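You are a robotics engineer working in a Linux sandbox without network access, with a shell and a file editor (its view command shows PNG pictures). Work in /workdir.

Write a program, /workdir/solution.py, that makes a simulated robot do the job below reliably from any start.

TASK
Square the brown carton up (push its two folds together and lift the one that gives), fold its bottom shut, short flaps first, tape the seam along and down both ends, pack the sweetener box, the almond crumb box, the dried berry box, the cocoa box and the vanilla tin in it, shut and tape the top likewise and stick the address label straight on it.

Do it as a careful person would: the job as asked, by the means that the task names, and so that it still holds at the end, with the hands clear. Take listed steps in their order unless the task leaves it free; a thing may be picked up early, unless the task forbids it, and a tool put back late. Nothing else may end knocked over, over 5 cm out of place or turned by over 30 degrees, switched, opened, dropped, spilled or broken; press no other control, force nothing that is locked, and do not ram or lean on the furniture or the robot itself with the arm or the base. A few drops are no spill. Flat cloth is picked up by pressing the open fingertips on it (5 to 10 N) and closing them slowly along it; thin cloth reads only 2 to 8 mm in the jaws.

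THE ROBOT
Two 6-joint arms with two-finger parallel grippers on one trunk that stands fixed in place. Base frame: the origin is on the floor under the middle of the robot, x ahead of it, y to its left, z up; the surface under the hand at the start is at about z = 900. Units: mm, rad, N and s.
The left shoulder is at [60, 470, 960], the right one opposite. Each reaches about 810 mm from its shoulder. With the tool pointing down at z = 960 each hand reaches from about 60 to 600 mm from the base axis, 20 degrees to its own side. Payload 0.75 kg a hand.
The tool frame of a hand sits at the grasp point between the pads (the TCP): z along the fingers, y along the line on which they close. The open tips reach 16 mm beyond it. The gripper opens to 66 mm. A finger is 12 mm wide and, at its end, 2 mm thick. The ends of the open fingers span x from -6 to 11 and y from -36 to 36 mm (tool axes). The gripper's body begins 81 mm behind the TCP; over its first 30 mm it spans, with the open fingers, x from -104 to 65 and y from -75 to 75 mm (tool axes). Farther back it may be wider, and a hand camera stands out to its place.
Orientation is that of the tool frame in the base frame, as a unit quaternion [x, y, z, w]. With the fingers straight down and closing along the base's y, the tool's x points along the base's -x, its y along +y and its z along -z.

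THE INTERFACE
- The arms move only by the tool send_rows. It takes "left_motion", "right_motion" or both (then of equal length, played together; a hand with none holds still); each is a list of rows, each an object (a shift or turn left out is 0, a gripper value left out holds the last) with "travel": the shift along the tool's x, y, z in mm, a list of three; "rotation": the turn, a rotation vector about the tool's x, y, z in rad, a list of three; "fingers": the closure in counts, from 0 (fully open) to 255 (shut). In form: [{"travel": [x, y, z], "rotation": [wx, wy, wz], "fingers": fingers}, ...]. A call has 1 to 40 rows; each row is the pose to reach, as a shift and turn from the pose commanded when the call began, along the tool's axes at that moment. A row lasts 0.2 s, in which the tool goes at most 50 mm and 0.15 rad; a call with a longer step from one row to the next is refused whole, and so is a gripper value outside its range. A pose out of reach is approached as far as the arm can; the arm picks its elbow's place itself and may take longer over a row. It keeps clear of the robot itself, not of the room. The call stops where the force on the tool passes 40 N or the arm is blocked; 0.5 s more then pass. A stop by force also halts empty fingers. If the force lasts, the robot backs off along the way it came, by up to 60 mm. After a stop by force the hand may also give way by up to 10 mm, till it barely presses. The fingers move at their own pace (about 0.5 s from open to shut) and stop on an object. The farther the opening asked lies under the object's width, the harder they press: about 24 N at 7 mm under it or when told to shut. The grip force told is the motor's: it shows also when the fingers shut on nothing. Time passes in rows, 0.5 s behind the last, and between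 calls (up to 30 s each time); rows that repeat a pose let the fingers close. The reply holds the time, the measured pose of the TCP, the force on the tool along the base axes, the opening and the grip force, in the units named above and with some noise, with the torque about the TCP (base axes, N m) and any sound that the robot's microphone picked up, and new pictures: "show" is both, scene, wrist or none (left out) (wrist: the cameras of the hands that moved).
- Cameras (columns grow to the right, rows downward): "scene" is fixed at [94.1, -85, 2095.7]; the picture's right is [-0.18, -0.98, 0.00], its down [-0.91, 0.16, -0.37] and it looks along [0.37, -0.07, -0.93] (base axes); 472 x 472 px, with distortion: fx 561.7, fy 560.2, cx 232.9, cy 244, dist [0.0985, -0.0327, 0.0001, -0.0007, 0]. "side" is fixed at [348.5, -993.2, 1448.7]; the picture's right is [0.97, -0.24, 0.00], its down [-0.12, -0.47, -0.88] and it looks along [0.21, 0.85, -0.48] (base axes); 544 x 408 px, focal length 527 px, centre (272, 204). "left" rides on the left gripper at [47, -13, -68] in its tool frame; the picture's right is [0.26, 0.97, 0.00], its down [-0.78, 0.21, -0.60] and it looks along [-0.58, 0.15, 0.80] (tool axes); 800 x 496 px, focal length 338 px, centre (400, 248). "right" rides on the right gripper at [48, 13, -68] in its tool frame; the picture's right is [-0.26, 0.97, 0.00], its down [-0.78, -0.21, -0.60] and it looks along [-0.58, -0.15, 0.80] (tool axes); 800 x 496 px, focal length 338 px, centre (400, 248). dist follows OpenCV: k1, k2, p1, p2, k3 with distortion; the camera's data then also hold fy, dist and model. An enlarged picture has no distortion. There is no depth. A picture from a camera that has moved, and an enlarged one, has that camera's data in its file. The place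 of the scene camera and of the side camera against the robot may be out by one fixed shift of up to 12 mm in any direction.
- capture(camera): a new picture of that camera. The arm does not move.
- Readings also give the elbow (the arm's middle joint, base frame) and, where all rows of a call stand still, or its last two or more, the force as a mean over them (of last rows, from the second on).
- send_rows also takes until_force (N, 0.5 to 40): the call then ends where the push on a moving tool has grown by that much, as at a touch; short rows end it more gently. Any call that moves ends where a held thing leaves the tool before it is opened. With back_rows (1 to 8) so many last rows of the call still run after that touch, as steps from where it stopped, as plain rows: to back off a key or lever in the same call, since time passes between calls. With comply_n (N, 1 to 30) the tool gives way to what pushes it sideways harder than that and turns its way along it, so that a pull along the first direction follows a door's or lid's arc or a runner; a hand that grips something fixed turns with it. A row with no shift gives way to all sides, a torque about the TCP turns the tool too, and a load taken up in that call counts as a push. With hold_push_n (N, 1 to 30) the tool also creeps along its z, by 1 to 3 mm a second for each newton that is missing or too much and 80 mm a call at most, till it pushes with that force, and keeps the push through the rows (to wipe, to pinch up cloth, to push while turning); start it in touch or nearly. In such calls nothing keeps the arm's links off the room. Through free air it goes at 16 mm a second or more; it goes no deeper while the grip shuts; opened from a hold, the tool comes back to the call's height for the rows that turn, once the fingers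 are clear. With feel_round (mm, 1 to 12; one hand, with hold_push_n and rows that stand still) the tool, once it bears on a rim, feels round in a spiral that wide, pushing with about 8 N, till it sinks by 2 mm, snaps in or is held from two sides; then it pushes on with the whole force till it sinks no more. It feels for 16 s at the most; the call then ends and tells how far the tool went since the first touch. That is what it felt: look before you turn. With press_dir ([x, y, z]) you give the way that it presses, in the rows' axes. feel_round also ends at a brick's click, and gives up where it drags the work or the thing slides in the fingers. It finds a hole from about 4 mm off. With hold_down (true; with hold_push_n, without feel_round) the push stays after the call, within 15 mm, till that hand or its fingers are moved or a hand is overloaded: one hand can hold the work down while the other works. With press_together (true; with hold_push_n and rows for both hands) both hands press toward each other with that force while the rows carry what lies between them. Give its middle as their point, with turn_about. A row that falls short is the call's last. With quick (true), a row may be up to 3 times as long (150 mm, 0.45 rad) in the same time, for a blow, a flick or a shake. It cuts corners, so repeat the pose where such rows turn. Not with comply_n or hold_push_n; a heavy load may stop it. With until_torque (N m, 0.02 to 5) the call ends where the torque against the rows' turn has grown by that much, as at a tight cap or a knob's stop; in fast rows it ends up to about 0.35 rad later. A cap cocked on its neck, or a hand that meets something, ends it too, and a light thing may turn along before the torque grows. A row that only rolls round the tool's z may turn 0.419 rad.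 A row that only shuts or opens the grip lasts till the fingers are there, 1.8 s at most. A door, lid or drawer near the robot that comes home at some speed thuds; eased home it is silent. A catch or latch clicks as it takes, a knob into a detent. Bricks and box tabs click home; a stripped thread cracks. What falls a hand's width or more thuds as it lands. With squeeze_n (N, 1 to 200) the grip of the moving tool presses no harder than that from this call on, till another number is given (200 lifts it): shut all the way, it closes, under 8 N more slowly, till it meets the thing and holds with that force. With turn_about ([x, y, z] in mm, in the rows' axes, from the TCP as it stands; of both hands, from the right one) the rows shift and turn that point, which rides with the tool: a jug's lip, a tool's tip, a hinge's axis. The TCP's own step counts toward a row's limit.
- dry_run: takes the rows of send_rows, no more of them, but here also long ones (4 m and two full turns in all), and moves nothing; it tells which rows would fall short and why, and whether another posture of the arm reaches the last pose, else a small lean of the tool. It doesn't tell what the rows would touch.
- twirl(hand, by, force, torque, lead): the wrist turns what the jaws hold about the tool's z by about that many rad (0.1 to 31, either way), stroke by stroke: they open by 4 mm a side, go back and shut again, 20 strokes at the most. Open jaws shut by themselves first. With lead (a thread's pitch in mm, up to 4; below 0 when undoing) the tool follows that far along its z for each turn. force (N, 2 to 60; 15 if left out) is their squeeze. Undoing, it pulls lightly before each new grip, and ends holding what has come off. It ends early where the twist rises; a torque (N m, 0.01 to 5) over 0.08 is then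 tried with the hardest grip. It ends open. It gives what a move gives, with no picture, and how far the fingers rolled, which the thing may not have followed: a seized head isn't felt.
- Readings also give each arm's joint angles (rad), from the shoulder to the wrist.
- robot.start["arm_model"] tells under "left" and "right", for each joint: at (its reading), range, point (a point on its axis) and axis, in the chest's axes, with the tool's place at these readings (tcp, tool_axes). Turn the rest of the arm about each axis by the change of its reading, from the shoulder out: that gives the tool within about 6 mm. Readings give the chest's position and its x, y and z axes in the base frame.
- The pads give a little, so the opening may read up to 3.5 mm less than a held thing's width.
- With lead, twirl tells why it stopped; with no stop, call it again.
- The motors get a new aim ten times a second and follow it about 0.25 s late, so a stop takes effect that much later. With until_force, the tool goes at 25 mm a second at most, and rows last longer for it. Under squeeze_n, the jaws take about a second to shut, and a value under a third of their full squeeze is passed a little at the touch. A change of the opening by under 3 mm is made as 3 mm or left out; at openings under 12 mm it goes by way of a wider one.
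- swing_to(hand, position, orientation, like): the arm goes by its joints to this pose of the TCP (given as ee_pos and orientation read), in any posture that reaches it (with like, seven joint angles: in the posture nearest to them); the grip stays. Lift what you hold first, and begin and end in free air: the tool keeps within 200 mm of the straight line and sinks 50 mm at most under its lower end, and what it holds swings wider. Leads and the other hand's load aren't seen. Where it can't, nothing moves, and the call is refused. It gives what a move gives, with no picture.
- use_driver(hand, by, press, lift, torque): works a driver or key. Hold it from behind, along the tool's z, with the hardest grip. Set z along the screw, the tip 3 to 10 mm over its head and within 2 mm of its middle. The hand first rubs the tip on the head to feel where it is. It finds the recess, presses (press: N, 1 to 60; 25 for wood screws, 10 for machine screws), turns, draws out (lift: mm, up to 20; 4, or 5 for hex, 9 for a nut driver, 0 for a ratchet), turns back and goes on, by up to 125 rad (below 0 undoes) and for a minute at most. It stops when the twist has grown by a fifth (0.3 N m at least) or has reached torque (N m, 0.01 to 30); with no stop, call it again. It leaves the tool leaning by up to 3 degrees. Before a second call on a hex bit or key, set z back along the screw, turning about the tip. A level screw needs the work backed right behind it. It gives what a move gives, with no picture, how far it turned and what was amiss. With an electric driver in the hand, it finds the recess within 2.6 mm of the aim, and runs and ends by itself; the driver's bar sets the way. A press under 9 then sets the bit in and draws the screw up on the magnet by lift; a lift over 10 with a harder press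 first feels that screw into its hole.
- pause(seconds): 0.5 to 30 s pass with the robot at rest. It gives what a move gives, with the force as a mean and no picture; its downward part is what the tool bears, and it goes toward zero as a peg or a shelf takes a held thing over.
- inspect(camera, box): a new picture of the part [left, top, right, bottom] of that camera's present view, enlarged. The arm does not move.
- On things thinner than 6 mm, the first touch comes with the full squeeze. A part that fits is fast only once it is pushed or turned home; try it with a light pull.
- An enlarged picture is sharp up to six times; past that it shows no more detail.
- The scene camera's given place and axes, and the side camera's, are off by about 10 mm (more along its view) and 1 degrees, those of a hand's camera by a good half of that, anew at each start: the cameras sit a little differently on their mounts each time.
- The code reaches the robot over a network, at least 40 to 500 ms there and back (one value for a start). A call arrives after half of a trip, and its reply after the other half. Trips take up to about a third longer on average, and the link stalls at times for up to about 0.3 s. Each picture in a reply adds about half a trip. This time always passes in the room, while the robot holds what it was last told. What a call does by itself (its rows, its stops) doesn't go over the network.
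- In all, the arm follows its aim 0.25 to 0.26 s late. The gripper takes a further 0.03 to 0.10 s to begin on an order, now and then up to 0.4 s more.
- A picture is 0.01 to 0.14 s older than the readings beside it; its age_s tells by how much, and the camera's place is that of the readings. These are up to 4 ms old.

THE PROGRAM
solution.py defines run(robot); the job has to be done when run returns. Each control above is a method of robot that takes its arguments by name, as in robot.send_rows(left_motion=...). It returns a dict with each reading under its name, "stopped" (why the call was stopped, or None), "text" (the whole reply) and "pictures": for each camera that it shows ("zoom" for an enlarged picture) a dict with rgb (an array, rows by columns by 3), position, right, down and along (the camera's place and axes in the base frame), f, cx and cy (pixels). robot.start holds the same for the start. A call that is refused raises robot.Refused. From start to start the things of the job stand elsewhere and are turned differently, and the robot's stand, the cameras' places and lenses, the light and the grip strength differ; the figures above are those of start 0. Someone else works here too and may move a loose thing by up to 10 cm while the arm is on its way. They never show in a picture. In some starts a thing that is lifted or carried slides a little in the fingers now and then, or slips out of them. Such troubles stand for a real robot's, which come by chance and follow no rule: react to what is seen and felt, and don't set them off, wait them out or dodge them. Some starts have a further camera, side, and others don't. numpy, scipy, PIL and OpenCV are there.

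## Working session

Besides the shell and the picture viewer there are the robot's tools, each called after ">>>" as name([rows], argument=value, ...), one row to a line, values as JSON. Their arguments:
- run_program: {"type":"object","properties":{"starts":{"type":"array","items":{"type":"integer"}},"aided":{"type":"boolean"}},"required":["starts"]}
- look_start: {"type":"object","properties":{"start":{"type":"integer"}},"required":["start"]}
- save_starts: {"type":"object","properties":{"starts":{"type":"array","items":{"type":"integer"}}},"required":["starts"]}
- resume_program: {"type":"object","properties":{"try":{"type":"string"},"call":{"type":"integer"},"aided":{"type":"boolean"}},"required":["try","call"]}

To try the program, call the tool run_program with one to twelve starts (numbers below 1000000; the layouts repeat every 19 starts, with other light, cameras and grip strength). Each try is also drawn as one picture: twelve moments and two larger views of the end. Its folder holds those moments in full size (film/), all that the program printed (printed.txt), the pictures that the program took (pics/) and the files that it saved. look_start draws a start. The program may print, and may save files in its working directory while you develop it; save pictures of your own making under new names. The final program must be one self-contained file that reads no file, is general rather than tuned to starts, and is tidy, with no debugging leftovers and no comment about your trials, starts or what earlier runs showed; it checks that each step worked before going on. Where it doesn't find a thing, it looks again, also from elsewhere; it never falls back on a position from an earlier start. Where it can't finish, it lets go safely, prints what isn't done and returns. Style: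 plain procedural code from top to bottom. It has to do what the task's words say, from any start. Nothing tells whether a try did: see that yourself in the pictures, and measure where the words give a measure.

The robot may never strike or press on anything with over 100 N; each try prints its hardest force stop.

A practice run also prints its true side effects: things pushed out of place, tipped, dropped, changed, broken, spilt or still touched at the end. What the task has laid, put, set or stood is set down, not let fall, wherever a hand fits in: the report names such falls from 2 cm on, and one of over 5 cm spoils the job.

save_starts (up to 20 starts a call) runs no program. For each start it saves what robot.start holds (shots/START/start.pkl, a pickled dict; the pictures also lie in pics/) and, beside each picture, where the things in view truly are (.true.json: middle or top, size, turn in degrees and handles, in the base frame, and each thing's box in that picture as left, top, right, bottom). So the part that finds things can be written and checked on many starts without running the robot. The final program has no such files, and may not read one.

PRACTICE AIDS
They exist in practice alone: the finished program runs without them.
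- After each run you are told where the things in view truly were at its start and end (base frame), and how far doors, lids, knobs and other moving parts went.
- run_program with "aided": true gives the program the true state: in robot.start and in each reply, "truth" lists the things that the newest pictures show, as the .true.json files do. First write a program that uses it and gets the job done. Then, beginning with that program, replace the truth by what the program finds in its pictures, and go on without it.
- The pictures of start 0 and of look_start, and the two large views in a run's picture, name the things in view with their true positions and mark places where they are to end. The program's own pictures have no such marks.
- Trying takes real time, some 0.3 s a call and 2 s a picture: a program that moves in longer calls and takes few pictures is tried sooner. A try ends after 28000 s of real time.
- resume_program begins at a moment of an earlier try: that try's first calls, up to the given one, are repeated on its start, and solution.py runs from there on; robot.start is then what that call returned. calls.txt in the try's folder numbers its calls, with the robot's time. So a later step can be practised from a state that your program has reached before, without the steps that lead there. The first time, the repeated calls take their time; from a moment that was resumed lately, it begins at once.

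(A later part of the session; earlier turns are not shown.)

```bash
cd /workdir; cat src/b_world.py src/d_steps.py; cat dev/h2.py
```

```text
# ---------------------------------------------------------------- the things

TABLE = 900.0
WALL, FLAP, CARD = 96.0, 72.0, 3.0
LONG_WALL, SHORT_WALL = 210.0, 145.0    # from fold to fold
HALF_LENGTH, HALF_WIDTH = 107.0, 74.0   # from the carton's middle to the middle of its walls
LID = {'bottom': 171.0, 'top': 101.0}   # height of that end of the carton while it is up
LONG_HINGE, SHORT_HINGE = -1.5, -5.5    # the hinges' heights against that
FLOOR = 7.0
FLAT_REACH = WALL / 2 + FLAP            # from the flat carton's middle line to its flaps' edges
FLAT_HALF = (LONG_WALL + SHORT_WALL) / 2

# Length, width and height of each item, and its place in the carton (across, along).
ITEMS = {'sweetener box': (vec(85, 48, 36), (31, -50)),
         'almond crumb box': (vec(85, 48, 36), (31, 50)),
         'dried berry box': (vec(62, 42, 34), (-36, -63)),
         'cocoa box': (vec(62, 42, 34), (-36, 63)),
         'vanilla tin': (vec(43, 43, 40), (-36, 0))}
BOARD = vec(300, 320, 14)
LABEL = vec(114, 76)
LABEL_HEIGHT = 89.0

# The tape gun's frame: x from the handle to the roller, z along the roller.
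ROLL, ROLL_RADIUS = vec(37, 9, 0), 54.0
ROLLER, ROLLER_RADIUS = vec(141.5, -50.4, 0), 12.0
HANDLE = vec(-42, -18.6, -21)
GUN_HEIGHT, GUN_WEIGHT = 29.0, 2.7
GUN_GIVE = 0.016   # degrees by which it turns in the fingers for each N mm


def flat_frame(x, y, azimuth, z=TABLE):
    return vec(x, y, z), rz(azimuth)


def standing(frame, size, *offset):
    """A block that stands on a frame's origin, or at an offset from it."""
    return block(at(frame, *(offset or (0, 0, 0))) + UP * size[2] / 2, frame[1], size)


def on_flap(half, hinge, angle, radius, outside=0):
    """Distance from the carton's middle, and height, of a point of a flap bent inward."""
    return (half - radius * sin(angle) + outside * cos(angle),
            hinge + radius * cos(angle) + outside * sin(angle))


def carton_blocks(end, short, long):
    """The carton's walls, and its upper flaps at these angles."""
    frame, blocks = S['carton'], []
    for turn, half, length, hinge, angle in ((0, HALF_WIDTH, HALF_LENGTH, LONG_HINGE, long),
                                             (90, HALF_LENGTH, HALF_WIDTH, SHORT_HINGE, short)):
        for axes in (frame[1] @ rz(turn), frame[1] @ rz(turn + 180)):
            top = LID[end] + hinge
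            out, up = on_flap(half, top, angle, FLAP / 2)
            blocks += [standing((frame[0], axes), (CARD, 2 * length, top), half, 0, 0),
                       block(at((frame[0], axes), out, 0, up), axes @ ry(-angle), (CARD, 2 * length, FLAP))]
    return blocks


def surroundings(but=None):
    """The table, the things behind the board and the things of the job beside the carton, as blocks."""
    behind = vec(S['board'][0][0] + BOARD[0] / 2 + 25, 0, TABLE), ry(30)
    return [block((S['edge'] + 500, 0, TABLE - 50), np.eye(3), (1000, 3000, 100)),
            block(at(behind, 50, 0, 150), behind[1], (100, 3000, 400)),
            standing(S['board'], BOARD),
            standing(S['label'], (120, 118, LABEL_HEIGHT), 26, 0, -LABEL_HEIGHT),
            block(S['label'][0], S['label'][1], (*LABEL, 4)),
            standing(S['gun'], (307, 125, 2 * GUN_HEIGHT), 0, 0, -GUN_HEIGHT),
            *(standing(S[name], size) for name, (size, _) in ITEMS.items() if name != but and name in S)]


# ---------------------------------------------------------------- helpers for the steps

PARK = {'left': (vec(200, 560, 1150), aim(30, 80)), 'right': (vec(200, -560, 1150), aim(-30, 80))}


def require(ok, trouble):
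    if not ok:
        raise Failed(trouble)


def holds(hand, size):
    return size - 4.5 < width(hand) < size + 3 and width(hand) > 1


def park(*hands):
    swing(**{h: PARK[h] for h in hands})


def back_off(hand, by, rise=0):
    """The pose that much farther back along the fingers, and higher."""
    return shifted(hand, -by * goal(hand)[1][:, 2] + rise * UP)


def moved_with(pose, old, new):
    """The pose of a hand that takes the frame old to new."""
    turn = new[1] @ old[1].T
    return new[0] + turn @ (pose[0] - old[0]), turn @ pose[1]


def plan_places():
    """Where the carton is squared and where it stands: right of the board, clear of the gun."""
    x = max(S['board'][0][0], 470)
    board_edge = S['board'][0][1] - BOARD[1] / 2
    gun_edge = S['gun'][0][1] + 63
    S['prying'] = max(455, S['edge'] + 165), min(board_edge - 18, -60)
    S['squaring'] = flat_frame(x - 35, min(board_edge - 62, 10), 0)
    S['creasing'] = flat_frame(x - 20, max(board_edge - 175, min(board_edge - 110, gun_edge + 270)), 0)
    centre = vec(x - 85, min(board_edge - 135, -170), TABLE)
    S['bench'] = centre, rz(heading(centre - SHOULDER['right']))
    S['packing'] = vec(centre[0], min(board_edge - 255, -240), TABLE), S['bench'][1]


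# ---------------------------------------------------------------- squaring the carton up

LIP, SLOT = 228.0, 185.0   # from the left fold: where the upper flap overhangs the lower, and where it is held
SKEW = -7                 # the right hand's turn in the plane of the flap that it holds


def at_flap(flat, along, depth, height, skew):
    """The open right hand with its lower fingertip that far in from the flat carton's near edge."""
    R = flat[1] @ aim(0, 32, -90) @ ry(skew)
    return at(flat, depth - FLAT_REACH, -along, height) - R[:, 1] * OPEN / 2, R, OPEN


def left_tip_at(points, azimuths):
    """The shut left hand with its fingertips at the first of some low points that leaves it room."""
    things, tilts = surroundings()[1:], [aim(*a) for a in itertools.product(azimuths, (58, 52, 47, 43), (0, 30, -30))]
    for point in points:
        rooms = [(clearance('left', point, R, 0, things), R) for R in tilts
                 if stretch('left', point + 15 * UP, R) < REACH - 2]
        room, R = max(rooms, key=lambda r: min(r[0], 16) - r[1][2, 2], default=(0, None))
        if room > 8:
            return point, R, 0


def prying_way(flat, skew, table=0):
    """Along the table to the lower flap's edge, up over it, and in under the upper flap."""
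    return [at_flap(flat, along, depth, table + height, turn) for along, depth, height, turn in (
        (LIP, -18, 4, skew), (LIP, -13, 1, skew), (LIP, 10, 1, skew), (LIP, 11, 4, skew), (LIP, 14, 7, skew),
        (LIP - 8, 21, 8, skew), (SLOT, 34, 10, SKEW))]


def plan_prying(flat):
    """The left hand's pose on the flat carton and the right hand's skew, if both hands get there."""
    def easy(p, R, _):
        q = inverse('right', p, R)
        return q is not None and q[4] > .25 and -2.6 < q[3] < 0 and stretch('right', p, R) > 190

    press = left_tip_at([at(flat, across, -along, 9) for along in (85, 70, 55, 42) for across in (-35, -85)],
                        range(-80, -29, 10))
    for skew in (-8, 0, 10, 20):
        if (press and at(flat, -18 - FLAT_REACH, -LIP, 0)[0] > S['edge'] + 8
                and all(easy(*pose) for pose in prying_way(flat, skew) + [at_flap(flat, LIP, -18, 110, skew)])):
            return press, skew


def touch_down(point):
    """Sets the shut right fingers down at a point, and gives their height there."""
    R = aim(heading(point - SHOULDER['right']), 82)
    swing(right=(point + 110 * UP, R, 0))
    move(speed=25, right=(point + 16 * UP, R))
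    settle('right')
    return lower_until_stopped('right', 35)


def turn_flat(flat):
    """Turns the flat carton straight by a push on one end of a long edge, where there is room for that."""
    middle, angle, pushes = at(flat, 0, -FLAT_HALF, 0), -4 - heading(flat[1][:, 0]), []
    for side, offset in itertools.product((1, -1), (155, 130, 105)):
        arm = flat[1] @ vec(-side * (FLAT_REACH + 7), -side * np.sign(angle) * offset, 0)
        travel = side * flat[1][:, 0] * np.radians(abs(angle)) * 115**2 / offset
        way = [middle + t * rz(t * angle / 2) @ travel + rz(t * angle) @ arm for t in np.linspace(0, 1, 5)]
        way.insert(0, way[0] - 16 * unit(travel))
        poses = [(p + 5 * UP, aim(heading(p - SHOULDER['right']), 82), 0) for p in way]
        if way[0][0] > S['edge'] + 10 and all(
                reachable('right', *p) and clearance('right', *p, surroundings()[1:]) > 14 for p in poses):
            pushes.append((abs((middle + travel)[0] - S['prying'][0]), way, middle + travel))
    if not pushes:
        return None
    _, way, middle = min(pushes, key=lambda push: push[0])
    print('shove', way[0], way[-1], angle)  #D
    height = touch_down(way[0]) + 3 - TABLE
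    R = goal('right')[1]
    move(speed=9, right=[(p + height * UP, R) for p in way])
    move(speed=25, right=[(way[-1] + 8 * unit(way[0] - way[1]) + up * UP, R) for up in (14, 130)])
    return middle + FLAT_HALF * rz(-4)[:, 1], rz(-4)


def beside_board(flat, x):
    """The flat carton with its middle at x, and as near to the board as it fits."""
    y = S['prying'][1] - FLAT_REACH * abs(flat[1][1, 0])
    return vec(x + FLAT_HALF * flat[1][0, 1], y, TABLE), flat[1]


def drag_flat(flat, target):
    """Presses on the flat carton's middle and slides it along."""
    print('shove drag', flat[0], target[0], heading(flat[1][:, 0]))  #D
    touch_down(at(flat, 0, -FLAT_HALF, 11))
    end = where('right')[0] + target[0] - flat[0]
    for _ in range(3):
        rest = (end - where('right')[0]) * (1, 1, 0)
        if norm(rest) > 3:
            move(speed=10, keep_trim=True, right=shifted('right', rest))
    lift_off('right', 120)
    return target


def pinch_upper_layer():
    """Holds the flat carton down, slides a finger between its layers and takes the upper long flap."""
    expected = None
    for _ in range(8):
        flat = see_flat(expected)
        plan = plan_prying(flat)
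        if plan is None:
            target = beside_board(flat, S['prying'][0])
            if abs(heading(flat[1][:, 0]) + 4) < 6 or plan_prying((target[0] - 6 * Y, target[1])):
                expected = drag_flat(flat, target)
            else:
                expected = turn_flat(flat) or drag_flat(flat, beside_board(flat, S['edge'] + 215))
            park('right')
            continue
        (point, R, _), skew = plan
        swing(left=above('left', (point, R, 0), 120), right=at_flap(flat, LIP, -18, 110, skew))
        move(speed=22, left=(point + 14 * UP, R), right=at_flap(flat, LIP, -18, 18, skew))
        settle('left', 'right')
        move(speed=8, keep_trim=True, left=[(point, R), (point, R, 0, -9 * UP)])
        lower_until_stopped('right', 38)
        tip, R = where('right')
        table = (tip + R[:, 1] * OPEN / 2)[2] - TABLE
        rep('left', 'press'); rep('right', 'table %.1f' % table); cart()  #D
        move(speed=4, keep_trim=True, right=prying_way(flat, skew, table))
        rep('right', 'in'); cart()  #D
        shut_slowly('right')
        rep('right', 'pinch'); cart()  #D
        held = holds('right', CARD)
        if not held:
            jaws('right', OPEN)
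            move(speed=10, right=[at_flap(flat, LIP, -30, table + 8, skew), at_flap(flat, LIP, -30, 110, skew)])
        if held:
            move(speed=6, right=shifted('right', -12 * UP))
        lift_off('left', 120)
        if held:
            return see_flat(flat)
        park('left', 'right')
    raise Failed('the upper layer of the flat carton could not be pinched')


def shut_slowly(hand):
    p, R, opening, _ = goal(hand)
    play({hand: [(p, R, opening * t) for t in np.linspace(1, 0, 8)[1:]]}, True)


def push_folds_together(flat):
    """Holds the left fold while the upper layer, with the right fold, is lifted and pushed at it."""
    move(speed=10, spin=2.5, right=moved_with(goal('right'), flat, S['squaring']))
    cart('placed')  #D
    along = S['squaring'][1][:, 1]
    stop = left_tip_at([at(S['squaring'], across, -15, 9) for across in (-30, -42, -60, -80)], (-75, -65, -55))
    require(stop, 'the left hand does not reach the left fold')
    point, R, _ = stop
    swing(left=above('left', stop, 110))
    move(speed=20, left=(point + 18 * UP, R))
    settle('left')
    move(speed=6, keep_trim=True, left=[(point, R), (point, R, 0, -8 * UP)])
    rep('left', 'stop'); cart()  #D
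    start, held = goal('right')[:2]

    def opened(angle, wall):
        outward = along * sin(wall) + UP * cos(wall)
        return {'right': (start + SHORT_WALL * (along * (1 - cos(angle)) + UP * sin(angle)), held),
                'left': (point + 17 * (along * (1 - cos(wall)) + UP * sin(wall)) + 4 * (outward - UP), R, 0,
                         -(8 - wall / 20) * unit(outward + UP))}

    move(speed=8, keep_trim=True, **together(opened(a, 0.85 * a) for a in range(12, 73, 12)))
    wait(6)
    rep('right', 'arc'); rep('left'); cart()  #D
    require(holds('right', CARD), 'the carton slipped from the fingers')
    move(speed=10, keep_trim=True, **together(opened(a, a) for a in (56, 40)))
    move(speed=12, left=above('left', (where('left')[0] + 12 * along, R, 0), 20),
         right=shifted('right', -35 * along + 15 * UP))
    cart('sprung')  #D
    lift_off('left', 110)
    park('left')


def crease_corners():
    """Leans the open tube on its left fold and bends it past square, so that it stays square."""
    def leaning(angle, roll, lift=0):
        frame = S['creasing'][0] + (lift + 1) * UP, rx(-roll)
        return (at(frame, -82, SHORT_WALL * (1 - cos(angle)) - SLOT, SHORT_WALL * sin(angle) + 6),
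                frame[1] @ aim(0, 10, -90) @ ry(SKEW))

    for _ in range(3):
        move(speed=20, spin=5, right=leaning(40, 60, 35))
        cart('leaning')  #D
        move(speed=11, spin=3.5, right=[leaning(*a) for a in (
            (40, 60), (55, 60), (75, 55), (95, 40), (115, 22), (130, 8), (149, 3))])
        wait(8)
        rep('right', 'over'); cart()  #D
        bent = lag('right')[2] < 26
        move(speed=12, right=[leaning(115, 4), leaning(90, 4, 10), leaning(90, 0, 50)])
        cart('hang')  #D
        require(holds('right', CARD), 'the carton slipped from the fingers')
        if bent:
            return
    raise Failed('the carton would not bend square')


def stand_bottom_up():
    """Turns the tube's near end up and stands it as near to its place as the arm reaches."""
    centre, axes = S['bench']

    def holding(back, lift, dip, along=60):
        return (at((centre, axes), SHORT_WALL / 2 - back, along, LID['bottom'] + 33 + lift),
                axes @ aim(0, dip, -90) @ ry(SKEW))

    while not reachable('right', *holding(8, 20, 88, 68)):
        centre = centre - 5 * axes[:, 0]
    p, R = goal('right')[:2]
    high = vec(p[0], (p[1] + holding(0, 0, 0)[0][1]) / 2, 1200)
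    move(speed=25, spin=5, right=[(high - 40 * UP, aim(5, 20, -90) @ ry(SKEW)),
                                  (high, aim(20, 50, -90) @ ry(SKEW)), holding(60, 85, 72)])
    cart('up')  #D
    move(speed=9, spin=3, right=[holding(40, 48, 80), holding(16, 28, 86), holding(8, 20, 88)])
    lower_until_stopped('right', 45, 4)
    rep('right', 'stood'); cart()  #D
    move(speed=5, right=[(where('right')[0] + shift * axes[:, 1], goal('right')[1]) for shift in (0, 8)])
    jaws('right', 22)
    move(speed=12, right=back_off('right', 55))
    cart('free')  #D
    S['carton'] = centre, axes
    park('right')


def holding_short_flap(end, side, across, angle=0, radius=52):
    out, up = on_flap(HALF_LENGTH, LID[end] + SHORT_HINGE, angle, radius)
    return at(S['carton'], across, side * out, up), S['carton'][1] @ rx(side * angle) @ aim(0, 82)


def pinch_short_flap(end, side, across):
    swing(right=(*holding_short_flap(end, side, across, 0, 108), 44))
    settle('right')
    move(speed=12, right=holding_short_flap(end, side, across))
    jaws('right', 0)
    return holds('right', CARD)


def drag_to(place):
    move(speed=9, spin=2.5, right=moved_with(goal('right'), S['carton'], place))
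    S['carton'] = place


def bring_to(place, long, within=16):
    """Finds the carton, top up, and if need be drags it to a place by a short flap."""
    for _ in range(3):
        S['carton'] = carton = see_carton('top', 0, long)
        turn = wrap(heading(carton[1][:, 0]) - heading(place[1][:, 0]))
        if norm(carton[0] - place[0]) < within and abs(turn) < within / 3:
            return
        if pinch_short_flap('top', -1, 0):
            drag_to(place)
        jaws('right', 30)
        move(speed=15, right=shifted('right', 55 * UP))
        park('right')
    raise Failed('the carton could not be brought to its place')


def square_up():
    push_folds_together(pinch_upper_layer())
    crease_corners()
    stand_bottom_up()


# ---------------------------------------------------------------- folding flaps

SPLAY = 35   # how far the top's long flaps rest outward while the carton is packed


def on_short_flap(end, side, angle, radius, opening=OPEN):
    """The right hand, upright, with its inner fingertip on a short flap and its outer one off the carton."""
    out, up = on_flap(HALF_LENGTH, LID[end] + SHORT_HINGE, angle, radius, 1.5)
    return at(S['carton'], 20, side * (out + opening / 2), up), S['carton'][1] @ aim(0, 80), opening


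def squeeze_short_flap(end, side):
    """Squeezes a pressed-in short flap toward its wall: it springs back by two fifths of its bend."""
    squeeze = [on_short_flap(end, side, 130 + 22 * t, 42, OPEN - 45 * t) for t in np.linspace(0, 1, 8)]
    move(speed=7, right=[on_short_flap(end, side, a, r) for a, r in ((90, 46), (112, 43), (130, 42))])
    cart('130')  #D
    play({'right': squeeze})
    wait(9)
    rep('right', 'squeezed'); cart()  #D
    play({'right': squeeze[::-2] + squeeze[:1]})
    move(speed=15, right=[on_short_flap(end, side, *a) for a in ((105, 42), (80, 42), (35, 100), (20, 108))])
    cart('free')  #D


def bend_short_flap(side):
    """Pinches one of the bottom's short flaps, draws the carton to its place by it, and bends it half way in."""
    for _ in range(3):
        S['carton'] = see_carton('bottom', 0, 0)
        bent = pinch_short_flap('bottom', side, 22)
        if bent:
            drag_to(S['bench'])
            move(speed=8, spin=4, right=[holding_short_flap('bottom', side, 22, a) for a in range(10, 51, 10)])
            wait(3)
            rep('right', 'bent'); cart()  #D
            bent = width('right') < 8
            move(speed=9, spin=5, right=[holding_short_flap('bottom', side, 22, a) for a in (40, 28 * bent)])
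        jaws('right', 26)
        move(speed=15, right=back_off('right', 60))
        cart('free')  #D
        park('right')
        if bent:
            return
    raise Failed('a short flap would not bend')


def push_short_flaps_in(end):
    """Pushes both short flaps in at once, so that the light carton stays where it is."""
    def left(angle, radius, outside=4):
        out, up = on_flap(HALF_LENGTH, LID[end] + SHORT_HINGE, angle, radius, outside)
        force = S['carton'][1] @ vec(0, -cos(angle), -sin(angle)) * max(0, angle - 25) / 25
        return at(S['carton'], 20, out, up), S['carton'][1] @ aim(-90, 37, 90), 0, force

    def right(angle, radius, outside=0):
        p, R, opening = on_short_flap(end, -1, angle, radius)
        return p - outside * S['carton'][1][:, 1], R, opening

    swing(left=left(0, 110, 70), right=right(0, 110, 10))
    move(speed=20, left=left(10, 54, 14), right=right(10, 54, 12))
    settle('left', 'right')
    cart('ready')  #D
    angles = range(20, 81, 10)
    move(speed=6, left=[left(a, 54 - a / 15) for a in angles],
         right=[right(a, 54 - a / 15, max(0, 7 - a / 4)) for a in angles])
    cart('80')  #D
    move(speed=6, left=left(100, 47), right=right(90, 46))
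    rep('left', 'in')  #D
    squeeze_short_flap(end, -1)
    move(speed=15, left=[left(80, 47)[:3], left(50, 50)[:3], left(20, 70, 70)])
    park('left', 'right')


def by_long_flap(end, hand, inward, up, push=(0, 0)):
    """A shut hand by its long flap, the left by the far one, from that flap's hinge; it pushes inward and down."""
    side, axes = MIRROR[hand], S['carton'][1]
    R = aim(-90, 36) if hand == 'left' else aim(0, 88)
    return (at(S['carton'], side * (inward - HALF_WIDTH), 60, LID[end] + LONG_HINGE + up), axes @ R, 0,
            axes @ vec(side * push[0], 0, -push[1]))


def on_long_flap(end, hand, angle, outside=0, newtons=0):
    out, up = on_flap(0, 0, angle, 54, 7 - max(angle, 0) / 18 + outside)
    return by_long_flap(end, hand, -out, up, (newtons * cos(angle), newtons * sin(angle)))


def crease_long_flap(end, hand, backed_at):
    """Folds a long flap shut and lets it spring back, while the other hand backs the opposite side."""
    other = next(h for h in SHOULDER if h != hand)

    def backing(gap, push=0):
        p, R, opening, force = by_long_flap(end, other, -8 - gap, backed_at, (push, 0))
        return p, (rz(-20) @ R if other == 'left' else rot(S['carton'][1][:, 1] * -.7) @ R), opening, force

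    def pushing(pose):
        return {hand: pose, other: backing(0, abs(pose[3] @ S['carton'][1][:, 0]))}

    move(speed=20, **{hand: by_long_flap(end, hand, -40, 47), other: backing(20)})
    settle('left', 'right')
    for inward, push in ((-16, 0), (-5, 6), (8, 7), (27, 6)):
        move(speed=6, keep_trim=True, **pushing(by_long_flap(end, hand, inward, 47, (push, push / 3))))
        rel(hand, inward); rel(other); cart()  #D
    settle('left', 'right', within=8)
    for angle in (50, 65, 80, 93):
        move(speed=6, keep_trim=True, **pushing(on_long_flap(end, hand, angle, 0, 6)))
        rel(hand, angle); rel(other); cart()  #D
    wait(4)
    move(speed=12, **{hand: [on_long_flap(end, hand, *a) for a in ((88,), (70, 5), (50, 10), (20, 30))],
                      other: [backing(0), backing(0), backing(0), backing(25)]})
    cart('gable')  #D


def fold_bottom():
    """Folds the short flaps, then the long ones, each while the other hand keeps the light carton in place."""
    for side in (1, -1):
        bend_short_flap(side)
    S['carton'] = see_carton('bottom', 25, 0)
    push_short_flaps_in('bottom')
    S['carton'] = see_carton('bottom', 80, 0)
    swing(right=on_short_flap('bottom', 1, 35, 110))
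    move(speed=20, right=on_short_flap('bottom', 1, 48, 50))
    settle('right')
    move(speed=7, right=on_short_flap('bottom', 1, 70, 47))
    squeeze_short_flap('bottom', 1)
    park('right')
    ckpt('short')  #D
    fold_long_flaps()


def fold_long_flaps():
    S['carton'] = see_carton('bottom', 90, 0)
    swing(**{h: by_long_flap('bottom', h, -50, 115) for h in SHOULDER})
    crease_long_flap('bottom', 'right', 8)
    crease_long_flap('bottom', 'left', -12)
    move(**{h: by_long_flap('bottom', h, -50, 115) for h in SHOULDER})
    park('left', 'right')


def fold_top():
    """Presses the short flaps down to the items, and holds them down till a long flap lies over them."""
    for side in (-1, 1):
        S['carton'] = see_carton('top', 0, -SPLAY)
        p, R, _ = on_short_flap('top', side, 0, 54)
        outside = side * 22 * S['carton'][1][:, 1]
        swing(right=(p + outside + 60 * UP, R, OPEN))
        move(speed=20, right=(p + outside, R))
        settle('right')
        move(speed=7, right=[on_short_flap('top', side, a, 54 - a / 11) for a in (0, 20, 40, 60, 80, 100, 120, 142)])
        wait(8)
        rep('right', 'pressed'); cart()  #D
        move(speed=15, right=[on_short_flap('top', side, *a) for a in ((105, 42), (80, 42), (35, 100), (20, 118))])
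        cart('free')  #D
        park('right')
    ckpt('topshort')  #D
    S['carton'] = carton = see_carton('top', 81, -SPLAY)
    between_flaps, R, along = at(carton, -12, 0, LID['top'] + SHORT_HINGE), carton[1] @ aim(0, 77), 50
    swing(right=(between_flaps + 100 * UP, R, OPEN), left=beside_long_flap('top', 'left', -SPLAY, along))
    move(speed=20, right=(between_flaps + 30 * UP, R), left=on_long_flap('top', 'left', -SPLAY, 35, along))
    settle('left', 'right')
    move(speed=6, right=(between_flaps - 14 * UP, R))
    rep('right', 'wedge'); cart()  #D
    move(speed=7, left=[pushing_long_flap('top', 'left', a, along) for a in range(-SPLAY, 58, 10)])
    rep('left', 'far'); cart()  #D
    move(speed=15, right=back_off('right', 110))
    cart('alone')  #D
    move(right=[beside_long_flap('top', 'right', -SPLAY, along), on_long_flap('top', 'right', -SPLAY, 35, along)])
    settle('right')
    move(speed=7, right=[pushing_long_flap('top', 'right', a, along) for a in range(-SPLAY, 58, 10)])
    cart('near')  #D
    move(speed=7, **{h: [pushing_long_flap('top', h, a, along) for a in (66, 78, 90)] for h in SHOULDER})
    crease_long_flaps('top', along)

def run(robot):
    dev_begin(robot); dev_quiet()
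    fold_long_flaps(); ckpt('long')
    if T('front bottom flap')['now']<40 or T('back bottom flap')['now']<40: return
    S['carton']=c=see_carton('bottom',90,53)
    hold_seam('bottom'); moved()
    def push(gap,f=0,z=130): return at(c,0,-108.5-gap,z),c[1]@aim(55,40),0,c[1][:,1]*f
    swing(right=push(60,0,220)); move(right=push(20)); settle('right')
    for N in (15,25):
        move(keep_trim=True,left=(*goal('left')[:3],-N*UP)); rel('left','N%d'%N); moved(); cart()
        for f in (0,3,5,7,9,12):
            move(speed=6,keep_trim=True,right=push(0,f)); rel('right',f); rel('left'); moved()
            if local(c,true_frame()[0])[1]>12: break
        cart(); move(speed=6,right=push(10)); moved(); rel('left')
```

>>> resume_program(try="065_start15", call=136, aided=true)

```text
start 15: the program ran to its end; ended at 398 s after 55 calls; force stops 2, the hardest at 40 N; side effects: parcel back bottom is still touched; parcel front bottom is still touched; picture: runs/069_start15/film.png
truly, at the start (base frame, mm): brown carton middle [474.0, -295.0, 902.0], turned -90.0 degrees; sweetener box middle [560.0, 20.0, 932.0], turned -90.0 degrees; brown carton inside top [432.0, -295.0, 976.0], turned -90.0 degrees; almond crumb box middle [560.0, -60.0, 932.0], turned -90.0 degrees; dried berry box middle [385.0, 75.0, 931.0], turned -90.0 degrees; cocoa box middle [385.0, 165.0, 931.0], turned -90.0 degrees; vanilla tin middle [400.0, -20.0, 934.0], turned -90.0 degrees; address label middle [521.0, 150.0, 989.0], turned -90.0 degrees; brown carton left bottom flap middle [393.0, -262.0, 908.0], turned to 0.0 degrees (shut 90.0, open 0.0); beater middle [656.0, 659.0, 1045.0], turned 1.0 degrees; brown carton front bottom flap middle [389.0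, -295.0, 902.0], turned to 0.0 degrees (shut 90.0, open 0.0); brown carton left wall middle [474.0, -262.0, 908.0], turned to 2.0 degrees (shut 90.0, open 0.0); brown carton back bottom flap middle [389.0, -440.0, 911.0], turned to 0.0 degrees (shut 90.0, open 0.0); brown carton right bottom flap middle [393.0, -473.0, 904.0], turned to -0.0 degrees (shut 90.0, open 0.0); brown carton left top flap middle [556.0, -262.0, 908.0], turned to 0.0 degrees (shut 90.0, open 0.0); steel mixing bowl middle [723.0, 554.0, 973.0], turned -90.0 degrees
truly, at the end (base frame, mm): brown carton middle [310.0, -281.0, 1021.0], turned -47.0 degrees; sweetener box middle [561.0, 22.0, 932.0], turned -90.0 degrees; brown carton inside top [364.0, -231.0, 1063.0], turned -47.0 degrees; almond crumb box middle [562.0, -58.0, 932.0], turned -90.0 degrees; dried berry box middle [386.0, 76.0, 931.0], turned -90.0 degrees; cocoa box middle [385.0, 166.0, 931.0], turned -90.0 degrees; vanilla tin middle [404.0, -13.0, 934.0], turned -93.0 degrees; address label middle [521.0, 152.0, 989.0], turned -90.0 degrees; brown carton left bottom flap middle [318.0, -182.0, 1064.0], turned to 92.4 degrees (shut 90.0, open 0.0); brown carton right wall middle [439.0, -311.0, 1021.0], turned to 87.8 degrees (shut 90.0, open 0.0); brown carton right bottom flap middle [415.0, -284.0, 1063.0], turned to 94.7 degrees (shut 90.0, open 0.0); brown carton left wall middle [294.0, -154.0, 1021.0], turned to 87.8 degrees (shut 90.0, open 0.0); brown carton back bottom flap middle [396.0, -210.0, 1069.0], turned to 90.5 degrees (shut 90.0, open 0.0); brown carton front bottom flap middle [337.0, -257.0, 1073.0], turned to 83.8 degrees (shut 90.0, open 0.0); brown carton right top flap middle [439.0, -311.0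, 940.0], turned to 0.3 degrees (shut 90.0, open 0.0); brown carton back wall middle [423.0, -184.0, 1021.0], turned to 92.2 degrees (shut 90.0, open 0.0)
truly, parts that move: brown carton left bottom flap turns from 90 (shut) to 0 (open) degrees: 0 at the start, 0 to 94.7 on the way, 92.4 at the end; brown carton front bottom flap turns from 90 (shut) to 0 (open) degrees: 0 at the start, 0 to 90.5 on the way, 83.8 at the end; brown carton left wall turns from 90 (shut) to 0 (open) degrees: 2 at the start, 2 to 92.2 on the way, 87.8 at the end; brown carton back bottom flap turns from 90 (shut) to 0 (open) degrees: 0 at the start, -7.8 to 90.6 on the way, 90.5 at the end; brown carton right bottom flap turns from 90 (shut) to 0 (open) degrees: -0 at the start, -0 to 94.9 on the way, 94.7 at the end; brown carton left top flap turns from 90 (shut) to 0 (open) degrees: 0 at the start, -0.9 to 0 on the way, -0.8 at the end; brown carton front top flap turns from 90 (shut) to 0 (open) degrees: 0.1 at the start, 0 to 2.9 on the way, 1.8 at the end; brown carton right wall turns from 90 (shut) to 0 (open) degrees: 89.2 at the start, 87.8 to 92.1 on the way, 87.8 at the end
  STOP 187 stopped in row 7 (left hand): the force on the tool passed its limit at 40 N (the readings are from after the stop); the commanded pose is now the measured one
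  STOP 188 stopped in row 5 (left hand): the force on the tool passed its limit at 40 N (the readings are from after the stop); the commanded pose is now the measured one
```

```bash
cd /workdir; cat src/e_tape.py src/f_pack.py src/g_label.py
```

```text
# ---------------------------------------------------------------- taping

GRIP = aim(0, 45, 180)                             # the right hand's axes in the gun's frame
UPRIGHT = vec([0, 0, -1], [0, -1, 0], [-1, 0, 0])  # the upright gun's axes in the carton's frame
HOLDING_FORCE = 15.0


def at_handle(gun, rise=0):
    return at(gun, *HANDLE) + rise * UP, gun[1] @ GRIP


def graspable(gun):
    """The gun's frame, turned about the handle as far as the wrist's range demands."""
    for turn in (0, -4, 4, -8, 8, -12, 12):
        turned = at(gun, *HANDLE) - gun[1] @ rz(turn) @ HANDLE, gun[1] @ rz(turn)
        if all(reachable('right', *at_handle(turned, rise)) for rise in (0, 150)):
            return turned
    raise Failed('the tape gun is out of reach')


def take_gun():
    for _ in range(3):
        S['gun'] = gun = graspable(see_gun())
        swing(right=(*at_handle(gun, 150), OPEN))
        move(right=at_handle(gun, 55))
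        settle('right')
        dev_wrist('right', 'gun')  #D
        move(speed=12, right=at_handle(gun))
        settle('right')
        jaws('right', 0)
        rep('right', 'gun'); tell('gun')  #D
        if holds('right', 22.5):
            S['right'].update(lever=GRIP.T @ (ROLLER - HANDLE), centre=GRIP.T @ (ROLL / 2 - HANDLE), weight=GUN_WEIGHT)
            move(speed=20, right=at_handle(gun, 150))
            rep('right', 'lifted'); tell('gun')  #D
            if holds('right', 22.5):
                return
        S['right'].update(EMPTY)
        move(right=[(*goal('right')[:2], OPEN), at_handle(gun, 150)])
        park('right')
    raise Failed('the tape gun could not be taken')


def put_gun_back():
    swing(speed=35, right=at_handle(S['gun'], 210))
    move(right=at_handle(S['gun'], 40))
    move(speed=8, right=at_handle(S['gun'], 6))
    S['right'].update(EMPTY)
    move(speed=4, right=at_handle(S['gun'], 2))
    rep('right', 'gun down'); tell('gun')  #D
    jaws('right', OPEN)
    move(speed=20, right=at_handle(S['gun'], 150))
    tell('gun', 'left')  #D
    park('right')


def roller_at(along, height, lean, press=(0, 0), across=0):
    """The right hand with the gun's roller at a place in the carton's frame, pressing along and up.

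    The gun gives in the fingers under its weight and under that force, so the hand turns on by as much.
    """
    force = vec(0, *press)
    moment = np.cross(rx(lean) @ UPRIGHT @ (ROLLER - HANDLE), force + GUN_WEIGHT / 2 * UP)[0]
    for tilt in np.arange(0, 12, .5):
        axes = S['carton'][1] @ ry(-tilt)
        p = at(S['carton'], across - S['miss'], along, height) - axes @ rx(lean) @ UPRIGHT @ (ROLLER - HANDLE)
        R = axes @ rx(lean + moment * GUN_GIVE) @ UPRIGHT @ GRIP
        if stretch('right', p, R) < REACH - 3:
            break
    return p, R, 0, S['carton'][1] @ force


def roll(*steps, speed=7):
    """Takes the roller through some places, and gives how many lengths of tape were heard to come off."""
    before = S['heard'].count('rip')
    move(speed=speed, spin=5, keep_trim=True, right=[roller_at(*step) for step in steps])
    print('   roll', steps[-1], 'lag', lag('right') @ S['carton'][1], 'w', width('right')); dev_roller(); cart()  #D
    require(holds('right', 25), 'the tape gun slipped')
    return S['heard'].count('rip') - before


def stick_on(along, height, lean, direction):
    """Presses the roller on harder and harder until the tape sticks, and gives the force to roll on with."""
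    for newtons in (3.5, 5, 6.5, 8, 10):
        press = vec(direction) * newtons
        if roll((along, height, lean, press), speed=6):
            return vec(direction) * (newtons + 1)
    print('   no rip')  #D
    return press * 0.7


def hold_seam(end):
    """Presses both long flaps shut near the left end, with a finger of the left hand on each."""
    point, R = at(S['carton'], 0, 68, LID[end]), S['carton'][1] @ aim(-90, 35)
    swing(left=above('left', (point, R, 56), 100))
    move(speed=15, left=(point + 58 * UP, R))
    settle('left')
    move(speed=7, left=[(point + 36 * UP, R), (point + 3 * UP, R, 56, -11 * UP), (point + 3 * UP, R, 32, -HOLDING_FORCE * UP)])
    rep('left', 'seam'); cart()  #D


def hold_far_flap(end):
    """Moves the left hand out of the gun's way, to press on the far flap."""
    point, R = at(S['carton'], 50, 65, LID[end] + 3), S['carton'][1] @ aim(-134, 31, 84)
    move(speed=12, left=[(where('left')[0], *goal('left')[1:3]), (where('left')[0] + 25 * UP, goal('left')[1], 0)])
    move(speed=20, spin=8, left=[(at(S['carton'], 30, 95, LID[end] + 35), S['carton'][1] @ aim(-105, 35, 45)),
                                 (point + 20 * UP, R)])
    settle('left')
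    move(speed=7, left=[(point, R), (point, R, 0, -HOLDING_FORCE * UP)])
    rep('left', 'far flap'); cart()  #D


def brace(newtons):
    """Has the left hand, as it holds the carton down, push along it too."""
    move(keep_trim=True, left=(*goal('left')[:3], S['carton'][1] @ vec(0, newtons, -HOLDING_FORCE)))


def lay_tape(end):
    """Rolls the tape up the right end, along the seam and down the left end, and cuts it there."""
    lid, wall, top = LID[end], HALF_LENGTH + CARD / 2 + ROLLER_RADIUS, LID[end] + ROLLER_RADIUS
    S['miss'] = 0
    swing(speed=35, right=roller_at(-wall - 50, lid + 60, 40))
    move(speed=20, right=roller_at(-wall - 25, lid - 30, 58))
    rep('right', 'hover')  #D
    settle('right')
    S['miss'] = see_roller(vec(0, -wall - 25, lid - 30))[0]
    hold_seam(end)
    ckpt('hover' + end)  #D
    roll((-wall - 8, lid - 42, 58))
    brace(-3)
    S['heard'].clear()
    press = stick_on(-wall, lid - 42, 58, (1, 0))
    roll((-wall, lid - 22, 58, press))
    roll((-wall, lid - 4, 58, press))
    roll((-wall + 2, lid + 12, 55, press / 3), (-wall + 14, top + 12, 45))
    brace(0)
    roll((-wall + 20, top + 12, 6), speed=12)
    press = stick_on(-wall + 20, top, 6, (0, -1))
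    snap('scene', at(S['carton'], 0, 0, lid), 220, end + '_a')  #D
    for along in (-70, -40, -10, 15):
        roll((along, top, 0, press))
    require(S['heard'].count('rip') >= 3, 'the tape did not stick')
    hold_far_flap(end)
    for along, lean in ((45, -4), (75, -8), (wall - 20, -12)):
        roll((along, top, lean, press))
    ckpt('edge' + end)  #D
    roll((wall - 8, top, -20, press / 2), (wall + 2, top + 2, -35), (wall + 8, top - 6, -78), speed=10)
    roll((wall + 6, lid - 14, -78))
    brace(3)
    press = stick_on(wall, lid - 14, -78, (-1, 0))
    roll((wall, lid - 34, -78, press))
    roll((wall, lid - 54, -78, press))
    ckpt('cut' + end); snap('side', at(S['carton'], 0, 60, lid), 150, end + '_b')  #D
    for lean in (-48, -40, -33, -26, -20, -14):
        roll((wall, lid - 54, lean, (-3, 0)), speed=12)
        if 'snap' in S['heard']:
            break
    print('   heard', S['heard'])  #D
    move(speed=10, right=roller_at(wall + 25, lid - 54, lean))
    move(speed=20, right=[roller_at(wall + 25, lid + 45, -25, across=-25), roller_at(-60, lid + 70, 0)])
    lift_off('left', 60)
    cart('taped')  #D
    park('left')
    require('snap' in S['heard'], 'the tape was not cut')


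def tape(end):
    take_gun()
    S['carton'] = see_carton(end, 90, 53)
    lay_tape(end)
    put_gun_back()
    dev_show(end, 'taped')  #D

# ---------------------------------------------------------------- turning the carton over

def turn_over():
    """Clamps the carton by its ends, lifts it and rolls it over between the left fingertips and the right one."""
    S['carton'] = carton = see_carton('bottom', 90, 90)

    def clamp(height, tilt, roll, gap=0, force=0):
        centre, axis = at(carton, 0, 0, height), carton[1] @ rx(tilt)[:, 1]
        return {'left': (centre + (HALF_LENGTH + CARD / 2 + gap) * axis, carton[1] @ aim(-90, 33 - tilt / 2, roll), 56, -force * axis),
                'right': (centre - (HALF_LENGTH + CARD / 2 + gap) * axis, carton[1] @ aim(72, 33 - tilt * 1.25), 0, force * axis)}

    first = next((roll for roll in (180, 176, 172, 168, -176, -172, -168)
                  if all(reachable('left', *clamp(*a, roll)['left']) for a in ((100, 0), (195, 22)))), 180)
    last = first - 180 * np.sign(wrap(np.degrees(inverse('left', *clamp(100, 0, first)['left'][:2])[5]) * MIRROR['left']))
    print('   rolls', first, last)  #D
    swing(**clamp(210, 0, first, 45))
    move(speed=20, **clamp(100, 0, first, 20))
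    settle('left', 'right')
    move(speed=5, **together([clamp(100, 0, first), clamp(100, 0, first, 0, 12)]))
    rep('left', 'clamp'); rep('right'); cart()  #D
    move(speed=10, spin=3, **together([clamp(125, 0, first, 0, 12), clamp(195, 22, first, 0, 12)]))
    rep('left', 'lifted'); rep('right'); cart()  #D
    move(spin=6, **together(clamp(195, 22, roll, 0, 12) for roll in np.linspace(first, last, 5)))
    rep('left', 'rolled'); rep('right'); cart()  #D
    move(speed=8, spin=3, **together([clamp(100, 0, last, 0, 12), clamp(64, 0, last, 0, 12)]))
    rep('left', 'down'); rep('right'); cart()  #D
    move(speed=6, **together([clamp(68, 0, last), clamp(74, 0, last, 22)]))
    cart('free')  #D
    move(**clamp(210, 0, last, 45))
    park('left', 'right')


def splay_long_flaps():
    """Bends the top's long flaps outward to make room: the right hand pinches one, the left hooks the other."""
    S['carton'] = carton = see_carton('top', 0, 0)

    def bending(angle, gap, rise=0):
        far, near = (on_flap(HALF_WIDTH, LID['top'] + LONG_HINGE, -angle, *a) for a in ((56, -gap), (52 + rise,)))
        return {'left': (at(carton, far[0], 42, far[1] + rise), carton[1] @ aim(-100, 44), 0),
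                'right': (at(carton, -near[0], 38, near[1]), carton[1] @ ry(-angle) @ aim(-90, 85))}

    swing(left=bending(0, 24, 70)['left'], right=(*bending(0, 24, 70)['right'], 44))
    move(speed=15, **bending(0, 24, 35))
    settle('left', 'right')
    move(speed=12, **bending(0, 24))
    jaws('right', 0)
    require(holds('right', CARD), 'a long flap could not be pinched')
    move(speed=7, spin=4, **together(bending(angle, 9) for angle in np.linspace(0, SPLAY / 0.6, 7)))
    wait(6)
    rep('left', 'splay'); rep('right'); cart()  #D
    move(speed=10, spin=5, **bending(SPLAY, 14))
    jaws('right', 26)
    move(speed=15, left=bending(SPLAY - 10, 24, 70)['left'], right=back_off('right', 70))
    cart('splayed')  #D
    park('left', 'right')


# ---------------------------------------------------------------- packing

BITE, LEAN = 13, 13   # how far the fingertips reach under an item's top, and its lean as it goes in


def packing_grip(name):
    """A grip is the hand's turn against the item, its dip, its offset along the item and its lean sideways."""
    return 0, 76 if name.endswith('tin') else 63, 0, 0


def at_item(name, frame, grip, rise=0):
    turn, dip, offset, lean = grip
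    return at(frame, offset, 0, ITEMS[name][0][2] - BITE) + rise * UP, frame[1] @ rx(lean) @ aim(turn, dip)


def ways_round(name, frame):
    """The frames in which an item looks the same."""
    turns = range(-60, 121, 15) if name.endswith('tin') else (0, 180)
    return [(frame[0], frame[1] @ rz(turn)) for turn in turns]


def room_for(hand, name, frame, grip, things):
    """The hand's clearance on its way down to an item; negative where it doesn't reach."""
    if not all(reachable(hand, *at_item(name, frame, grip, rise)) for rise in (0, 45)):
        return -99
    return min(clearance(hand, *at_item(name, frame, grip, rise), OPEN, things) for rise in (0, 30))


def direct_way(name, frame, things):
    """The item's frame in which the right hand can take it for packing, if there is one."""
    rooms = [(room_for('right', name, way, packing_grip(name), things), way) for way in ways_round(name, frame)]
    room, way = max(rooms, key=lambda r: min(r[0], 12) - abs(wrap(heading(r[1][1][:, 0]) - 45)) / 100)
    return way if room > 5 else None


def free_spots(name, things):
    """Places where an item can stand, wholly on the board or wholly off it."""
    for x, y, turn in itertools.product(np.arange(S['edge'] + 60, 600, 20), range(-460, 260, 20), range(-60, 91, 15)):
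        inside = BOARD[:2] / 2 - np.abs(local(S['board'], vec(x, y, 0))[:2])
        extent = np.abs(S['board'][1].T @ rz(turn))[:2, :2] @ ITEMS[name][0][:2] / 2
        if (inside > extent).all() or (inside < -extent - 15).any():
            yield flat_frame(x, y, turn, TABLE + BOARD[2] * (inside > 0).all())


def plan_relay(name, frame, things):
    """A hand, its grip and a spot, to bring an item to where the right hand can take it for packing."""
    size, picks = ITEMS[name][0], []
    later = [(turn, *packing_grip(name)[1:]) for turn in (-12, 12)]
    grips = itertools.product((0, 8, -8, 16, -16), (63, 55, 48, 42), (0, -size[0] / 4), (0, 9, -9))
    for grip, hand, way in itertools.product(grips, SHOULDER, ways_round(name, frame)[::3 if size[0] == size[1] else 1]):
        room = room_for(hand, name, way, grip, things)
        if room > 3:
            picks.append((abs(grip[0]) / 2 - grip[1] / 6 - grip[2] / 7 + abs(grip[3]) / 3 - min(room, 14), hand, way, grip))
    spots = [spot for spot in sorted(free_spots(name, things), key=lambda spot: norm(spot[0] - frame[0]))
             if all(stretch('right', *at_item(name, spot, grip, 45)) < REACH - 8 for grip in later)]
    picks.sort(key=lambda pick: pick[0])
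    for _, hand, way, grip in picks[:3] + picks[3::8]:
        for spot in spots:
            corners = vec([(*at(spot, x * size[0] / 2, y * size[1] / 2, 28), 0) for x in (-1, 0, 1) for y in (-1, 1)])
            if (room_for(hand, name, spot, grip, things[1:]) > 12 and min(distance(corners, t) for t in things) > 13
                    and all(room_for('right', name, spot, other, things[1:]) > 12 for other in later)):
                return hand, way, grip, spot
    raise Failed(f'the {name} is out of reach')


def pick(hand, name, frame, grip):
    """Takes an item and lifts it; tells whether the hand holds it."""
    size = ITEMS[name][0]
    swing(**{hand: (*at_item(name, frame, grip, 150), OPEN)})
    move(**{hand: at_item(name, frame, grip, 40)})
    settle(hand)
    dev_wrist(hand, name)  #D
    move(speed=10, **{hand: at_item(name, frame, grip)})
    settle(hand)
    jaws(hand, 0)
    rep(hand, 'pick ' + name); tell(name)  #D
    if holds(hand, size[1]):
        S[hand]['weight'] = size.prod() / 150000
        move(speed=18, **{hand: at_item(name, frame, grip, 150)})
        tell(name, 'lifted')  #D
        if holds(hand, size[1]):
            return True
    S[hand].update(EMPTY)
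    jaws(hand, OPEN)
    move(**{hand: at_item(name, frame, grip, 150)})
    park(hand)
    return False


def relay(name, things):
    hand, way, grip, spot = plan_relay(name, S[name], things)
    print('   relay', name, hand, grip, spot[0], round(heading(spot[1][:, 0])))  #D
    if not pick(hand, name, way, grip):
        return
    swing(speed=35, **{hand: at_item(name, spot, grip, 150)})
    move(**{hand: at_item(name, spot, grip, 14)})
    settle(hand)
    lower_until_stopped(hand, 35)
    S[hand].update(EMPTY)
    move(speed=5, **{hand: (where(hand)[0], goal(hand)[1])})
    jaws(hand, OPEN)
    S[name] = spot
    move(**{hand: at_item(name, spot, grip, 150)})
    tell(name, 'relayed')  #D
    park(hand)


def put_in(name):
    """Lowers the item in the right hand to its place in the carton, leaning so that the fingers clear the wall."""
    size, (across, along) = ITEMS[name]

    def pose(share, rise):
        axes = S['carton'][1] @ ry(-np.sign(across) * LEAN * share) @ rz(-90 if along < 0 else 90)
        foot = at(S['carton'], across * share, along * (1 + share) / 2, FLOOR + size[1] / 2 * sin(LEAN))
        return at_item(name, (foot, axes), packing_grip(name), rise)

    swing(speed=35, right=pose(0, 190))
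    move(speed=18, right=[pose(0.2, 110), pose(0.7, 62), pose(1, 46)])
    settle('right')
    rep('right', 'over'); tell(name); cart()  #D
    move(speed=8, keep_trim=True, right=pose(1, 6))
    height = lower_until_stopped('right', 30, 4) - pose(1, 0)[0][2]
    rep('right', 'in %.1f' % height); tell(name); cart()  #D
    held = holds('right', size[1])
    S['right'].update(EMPTY)
    move(speed=5, right=(where('right')[0] + UP, goal('right')[1]))
    jaws('right', size[1] + 8)
    move(speed=10, right=[pose(1, 25), pose(0.7, 62)])
    move(right=pose(0, 190))
    tell(name, 'packed'); cart()  #D
    park('right')
    return held


def pack(name):
    for _ in range(5):
        S['carton'] = see_carton('top', 0, -SPLAY)
        S[name] = see_item(name)
        things = surroundings(name) + carton_blocks('top', 0, -SPLAY)
        way = direct_way(name, S[name], things)
        if way is None:
            relay(name, things)
        elif pick('right', name, way, packing_grip(name)) and put_in(name):
            del S[name]
            return
    raise Failed(f'the {name} could not be packed')

# ---------------------------------------------------------------- the label

def peel_label():
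    """Pinches the label's free end with the left hand and draws it off its feeder."""
    for _ in range(3):
        S['label'] = label = see_label()
        point, R = at(label, 15 - LABEL[0] / 2, 0, 0), label[1] @ aim(0, 25, 90)
        back = -label[1][:, 0]
        swing(left=(point + 60 * back + 110 * UP, R, 30))
        move(speed=20, left=(point + 32 * back + 14 * UP, R))
        settle('left')
        move(speed=6, left=(point, R))
        settle('left')
        jaws('left', 0)
        move(speed=7, left=(point + 50 * back + 5 * UP, R))
        move(speed=12, left=(point + 100 * back + 65 * UP, R))
        rep('left', 'peeled'); tell('address')  #D
        if label_is_off():
            return
        jaws('left', 30)
        park('left')
    raise Failed('the label could not be peeled off')


def stick_label():
    """Lays the label along the lid, pins it with the right hand while the left lets go, and smooths it."""
    S['carton'] = carton = see_carton('top', 90, 90)
    peel_label()
    lid, held = LID['top'], 52

    def laying(along, height, dip, opening=0):
        return at(carton, 0, along, lid + height), carton[1] @ aim(-90, dip, 90), opening

    def on_label(across, along, height, force=0):
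        return at(carton, across, along, lid + height), carton[1] @ aim(40, 62), 0, -force * UP

    move(left=shifted('left', 60 * UP))
    swing(speed=30, left=laying(held + 20, 130, 15))
    move(speed=15, left=laying(held, 85, 15))
    settle('left')
    tell('address', 'over'); ckpt('label')  #D
    move(speed=7, left=[laying(held - 13, 50, 15), laying(held - 5, 25, 22), laying(held, 4, 24)])
    rep('left', 'laid'); tell('address')  #D
    swing(right=on_label(0, 0, 90))
    move(speed=15, right=on_label(0, 0, 14))
    move(speed=6, right=[on_label(0, 0, 2), on_label(0, 0, 2, 7)])
    move(left=laying(held, 9, 24, 11))
    move(speed=4, left=laying(held + 35, 9, 24, 11))
    tell('address', 'out')  #D
    move(speed=15, left=laying(held + 80, 70, 24, 11))
    park('left')
    for across, along in ((0, 52), (24, 52), (24, -36), (-24, -36), (-24, 52)):
        move(speed=14, right=[(where('right')[0] + 8 * UP, goal('right')[1]), on_label(across, along, 10)])
        move(speed=6, right=[on_label(across, along, 2), on_label(across, along, 2, 6)])
    move(speed=15, right=[(where('right')[0] + up * UP, goal('right')[1]) for up in (0, 90)])
    tell('address', 'stuck'); cart()  #D
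    park('right')
```

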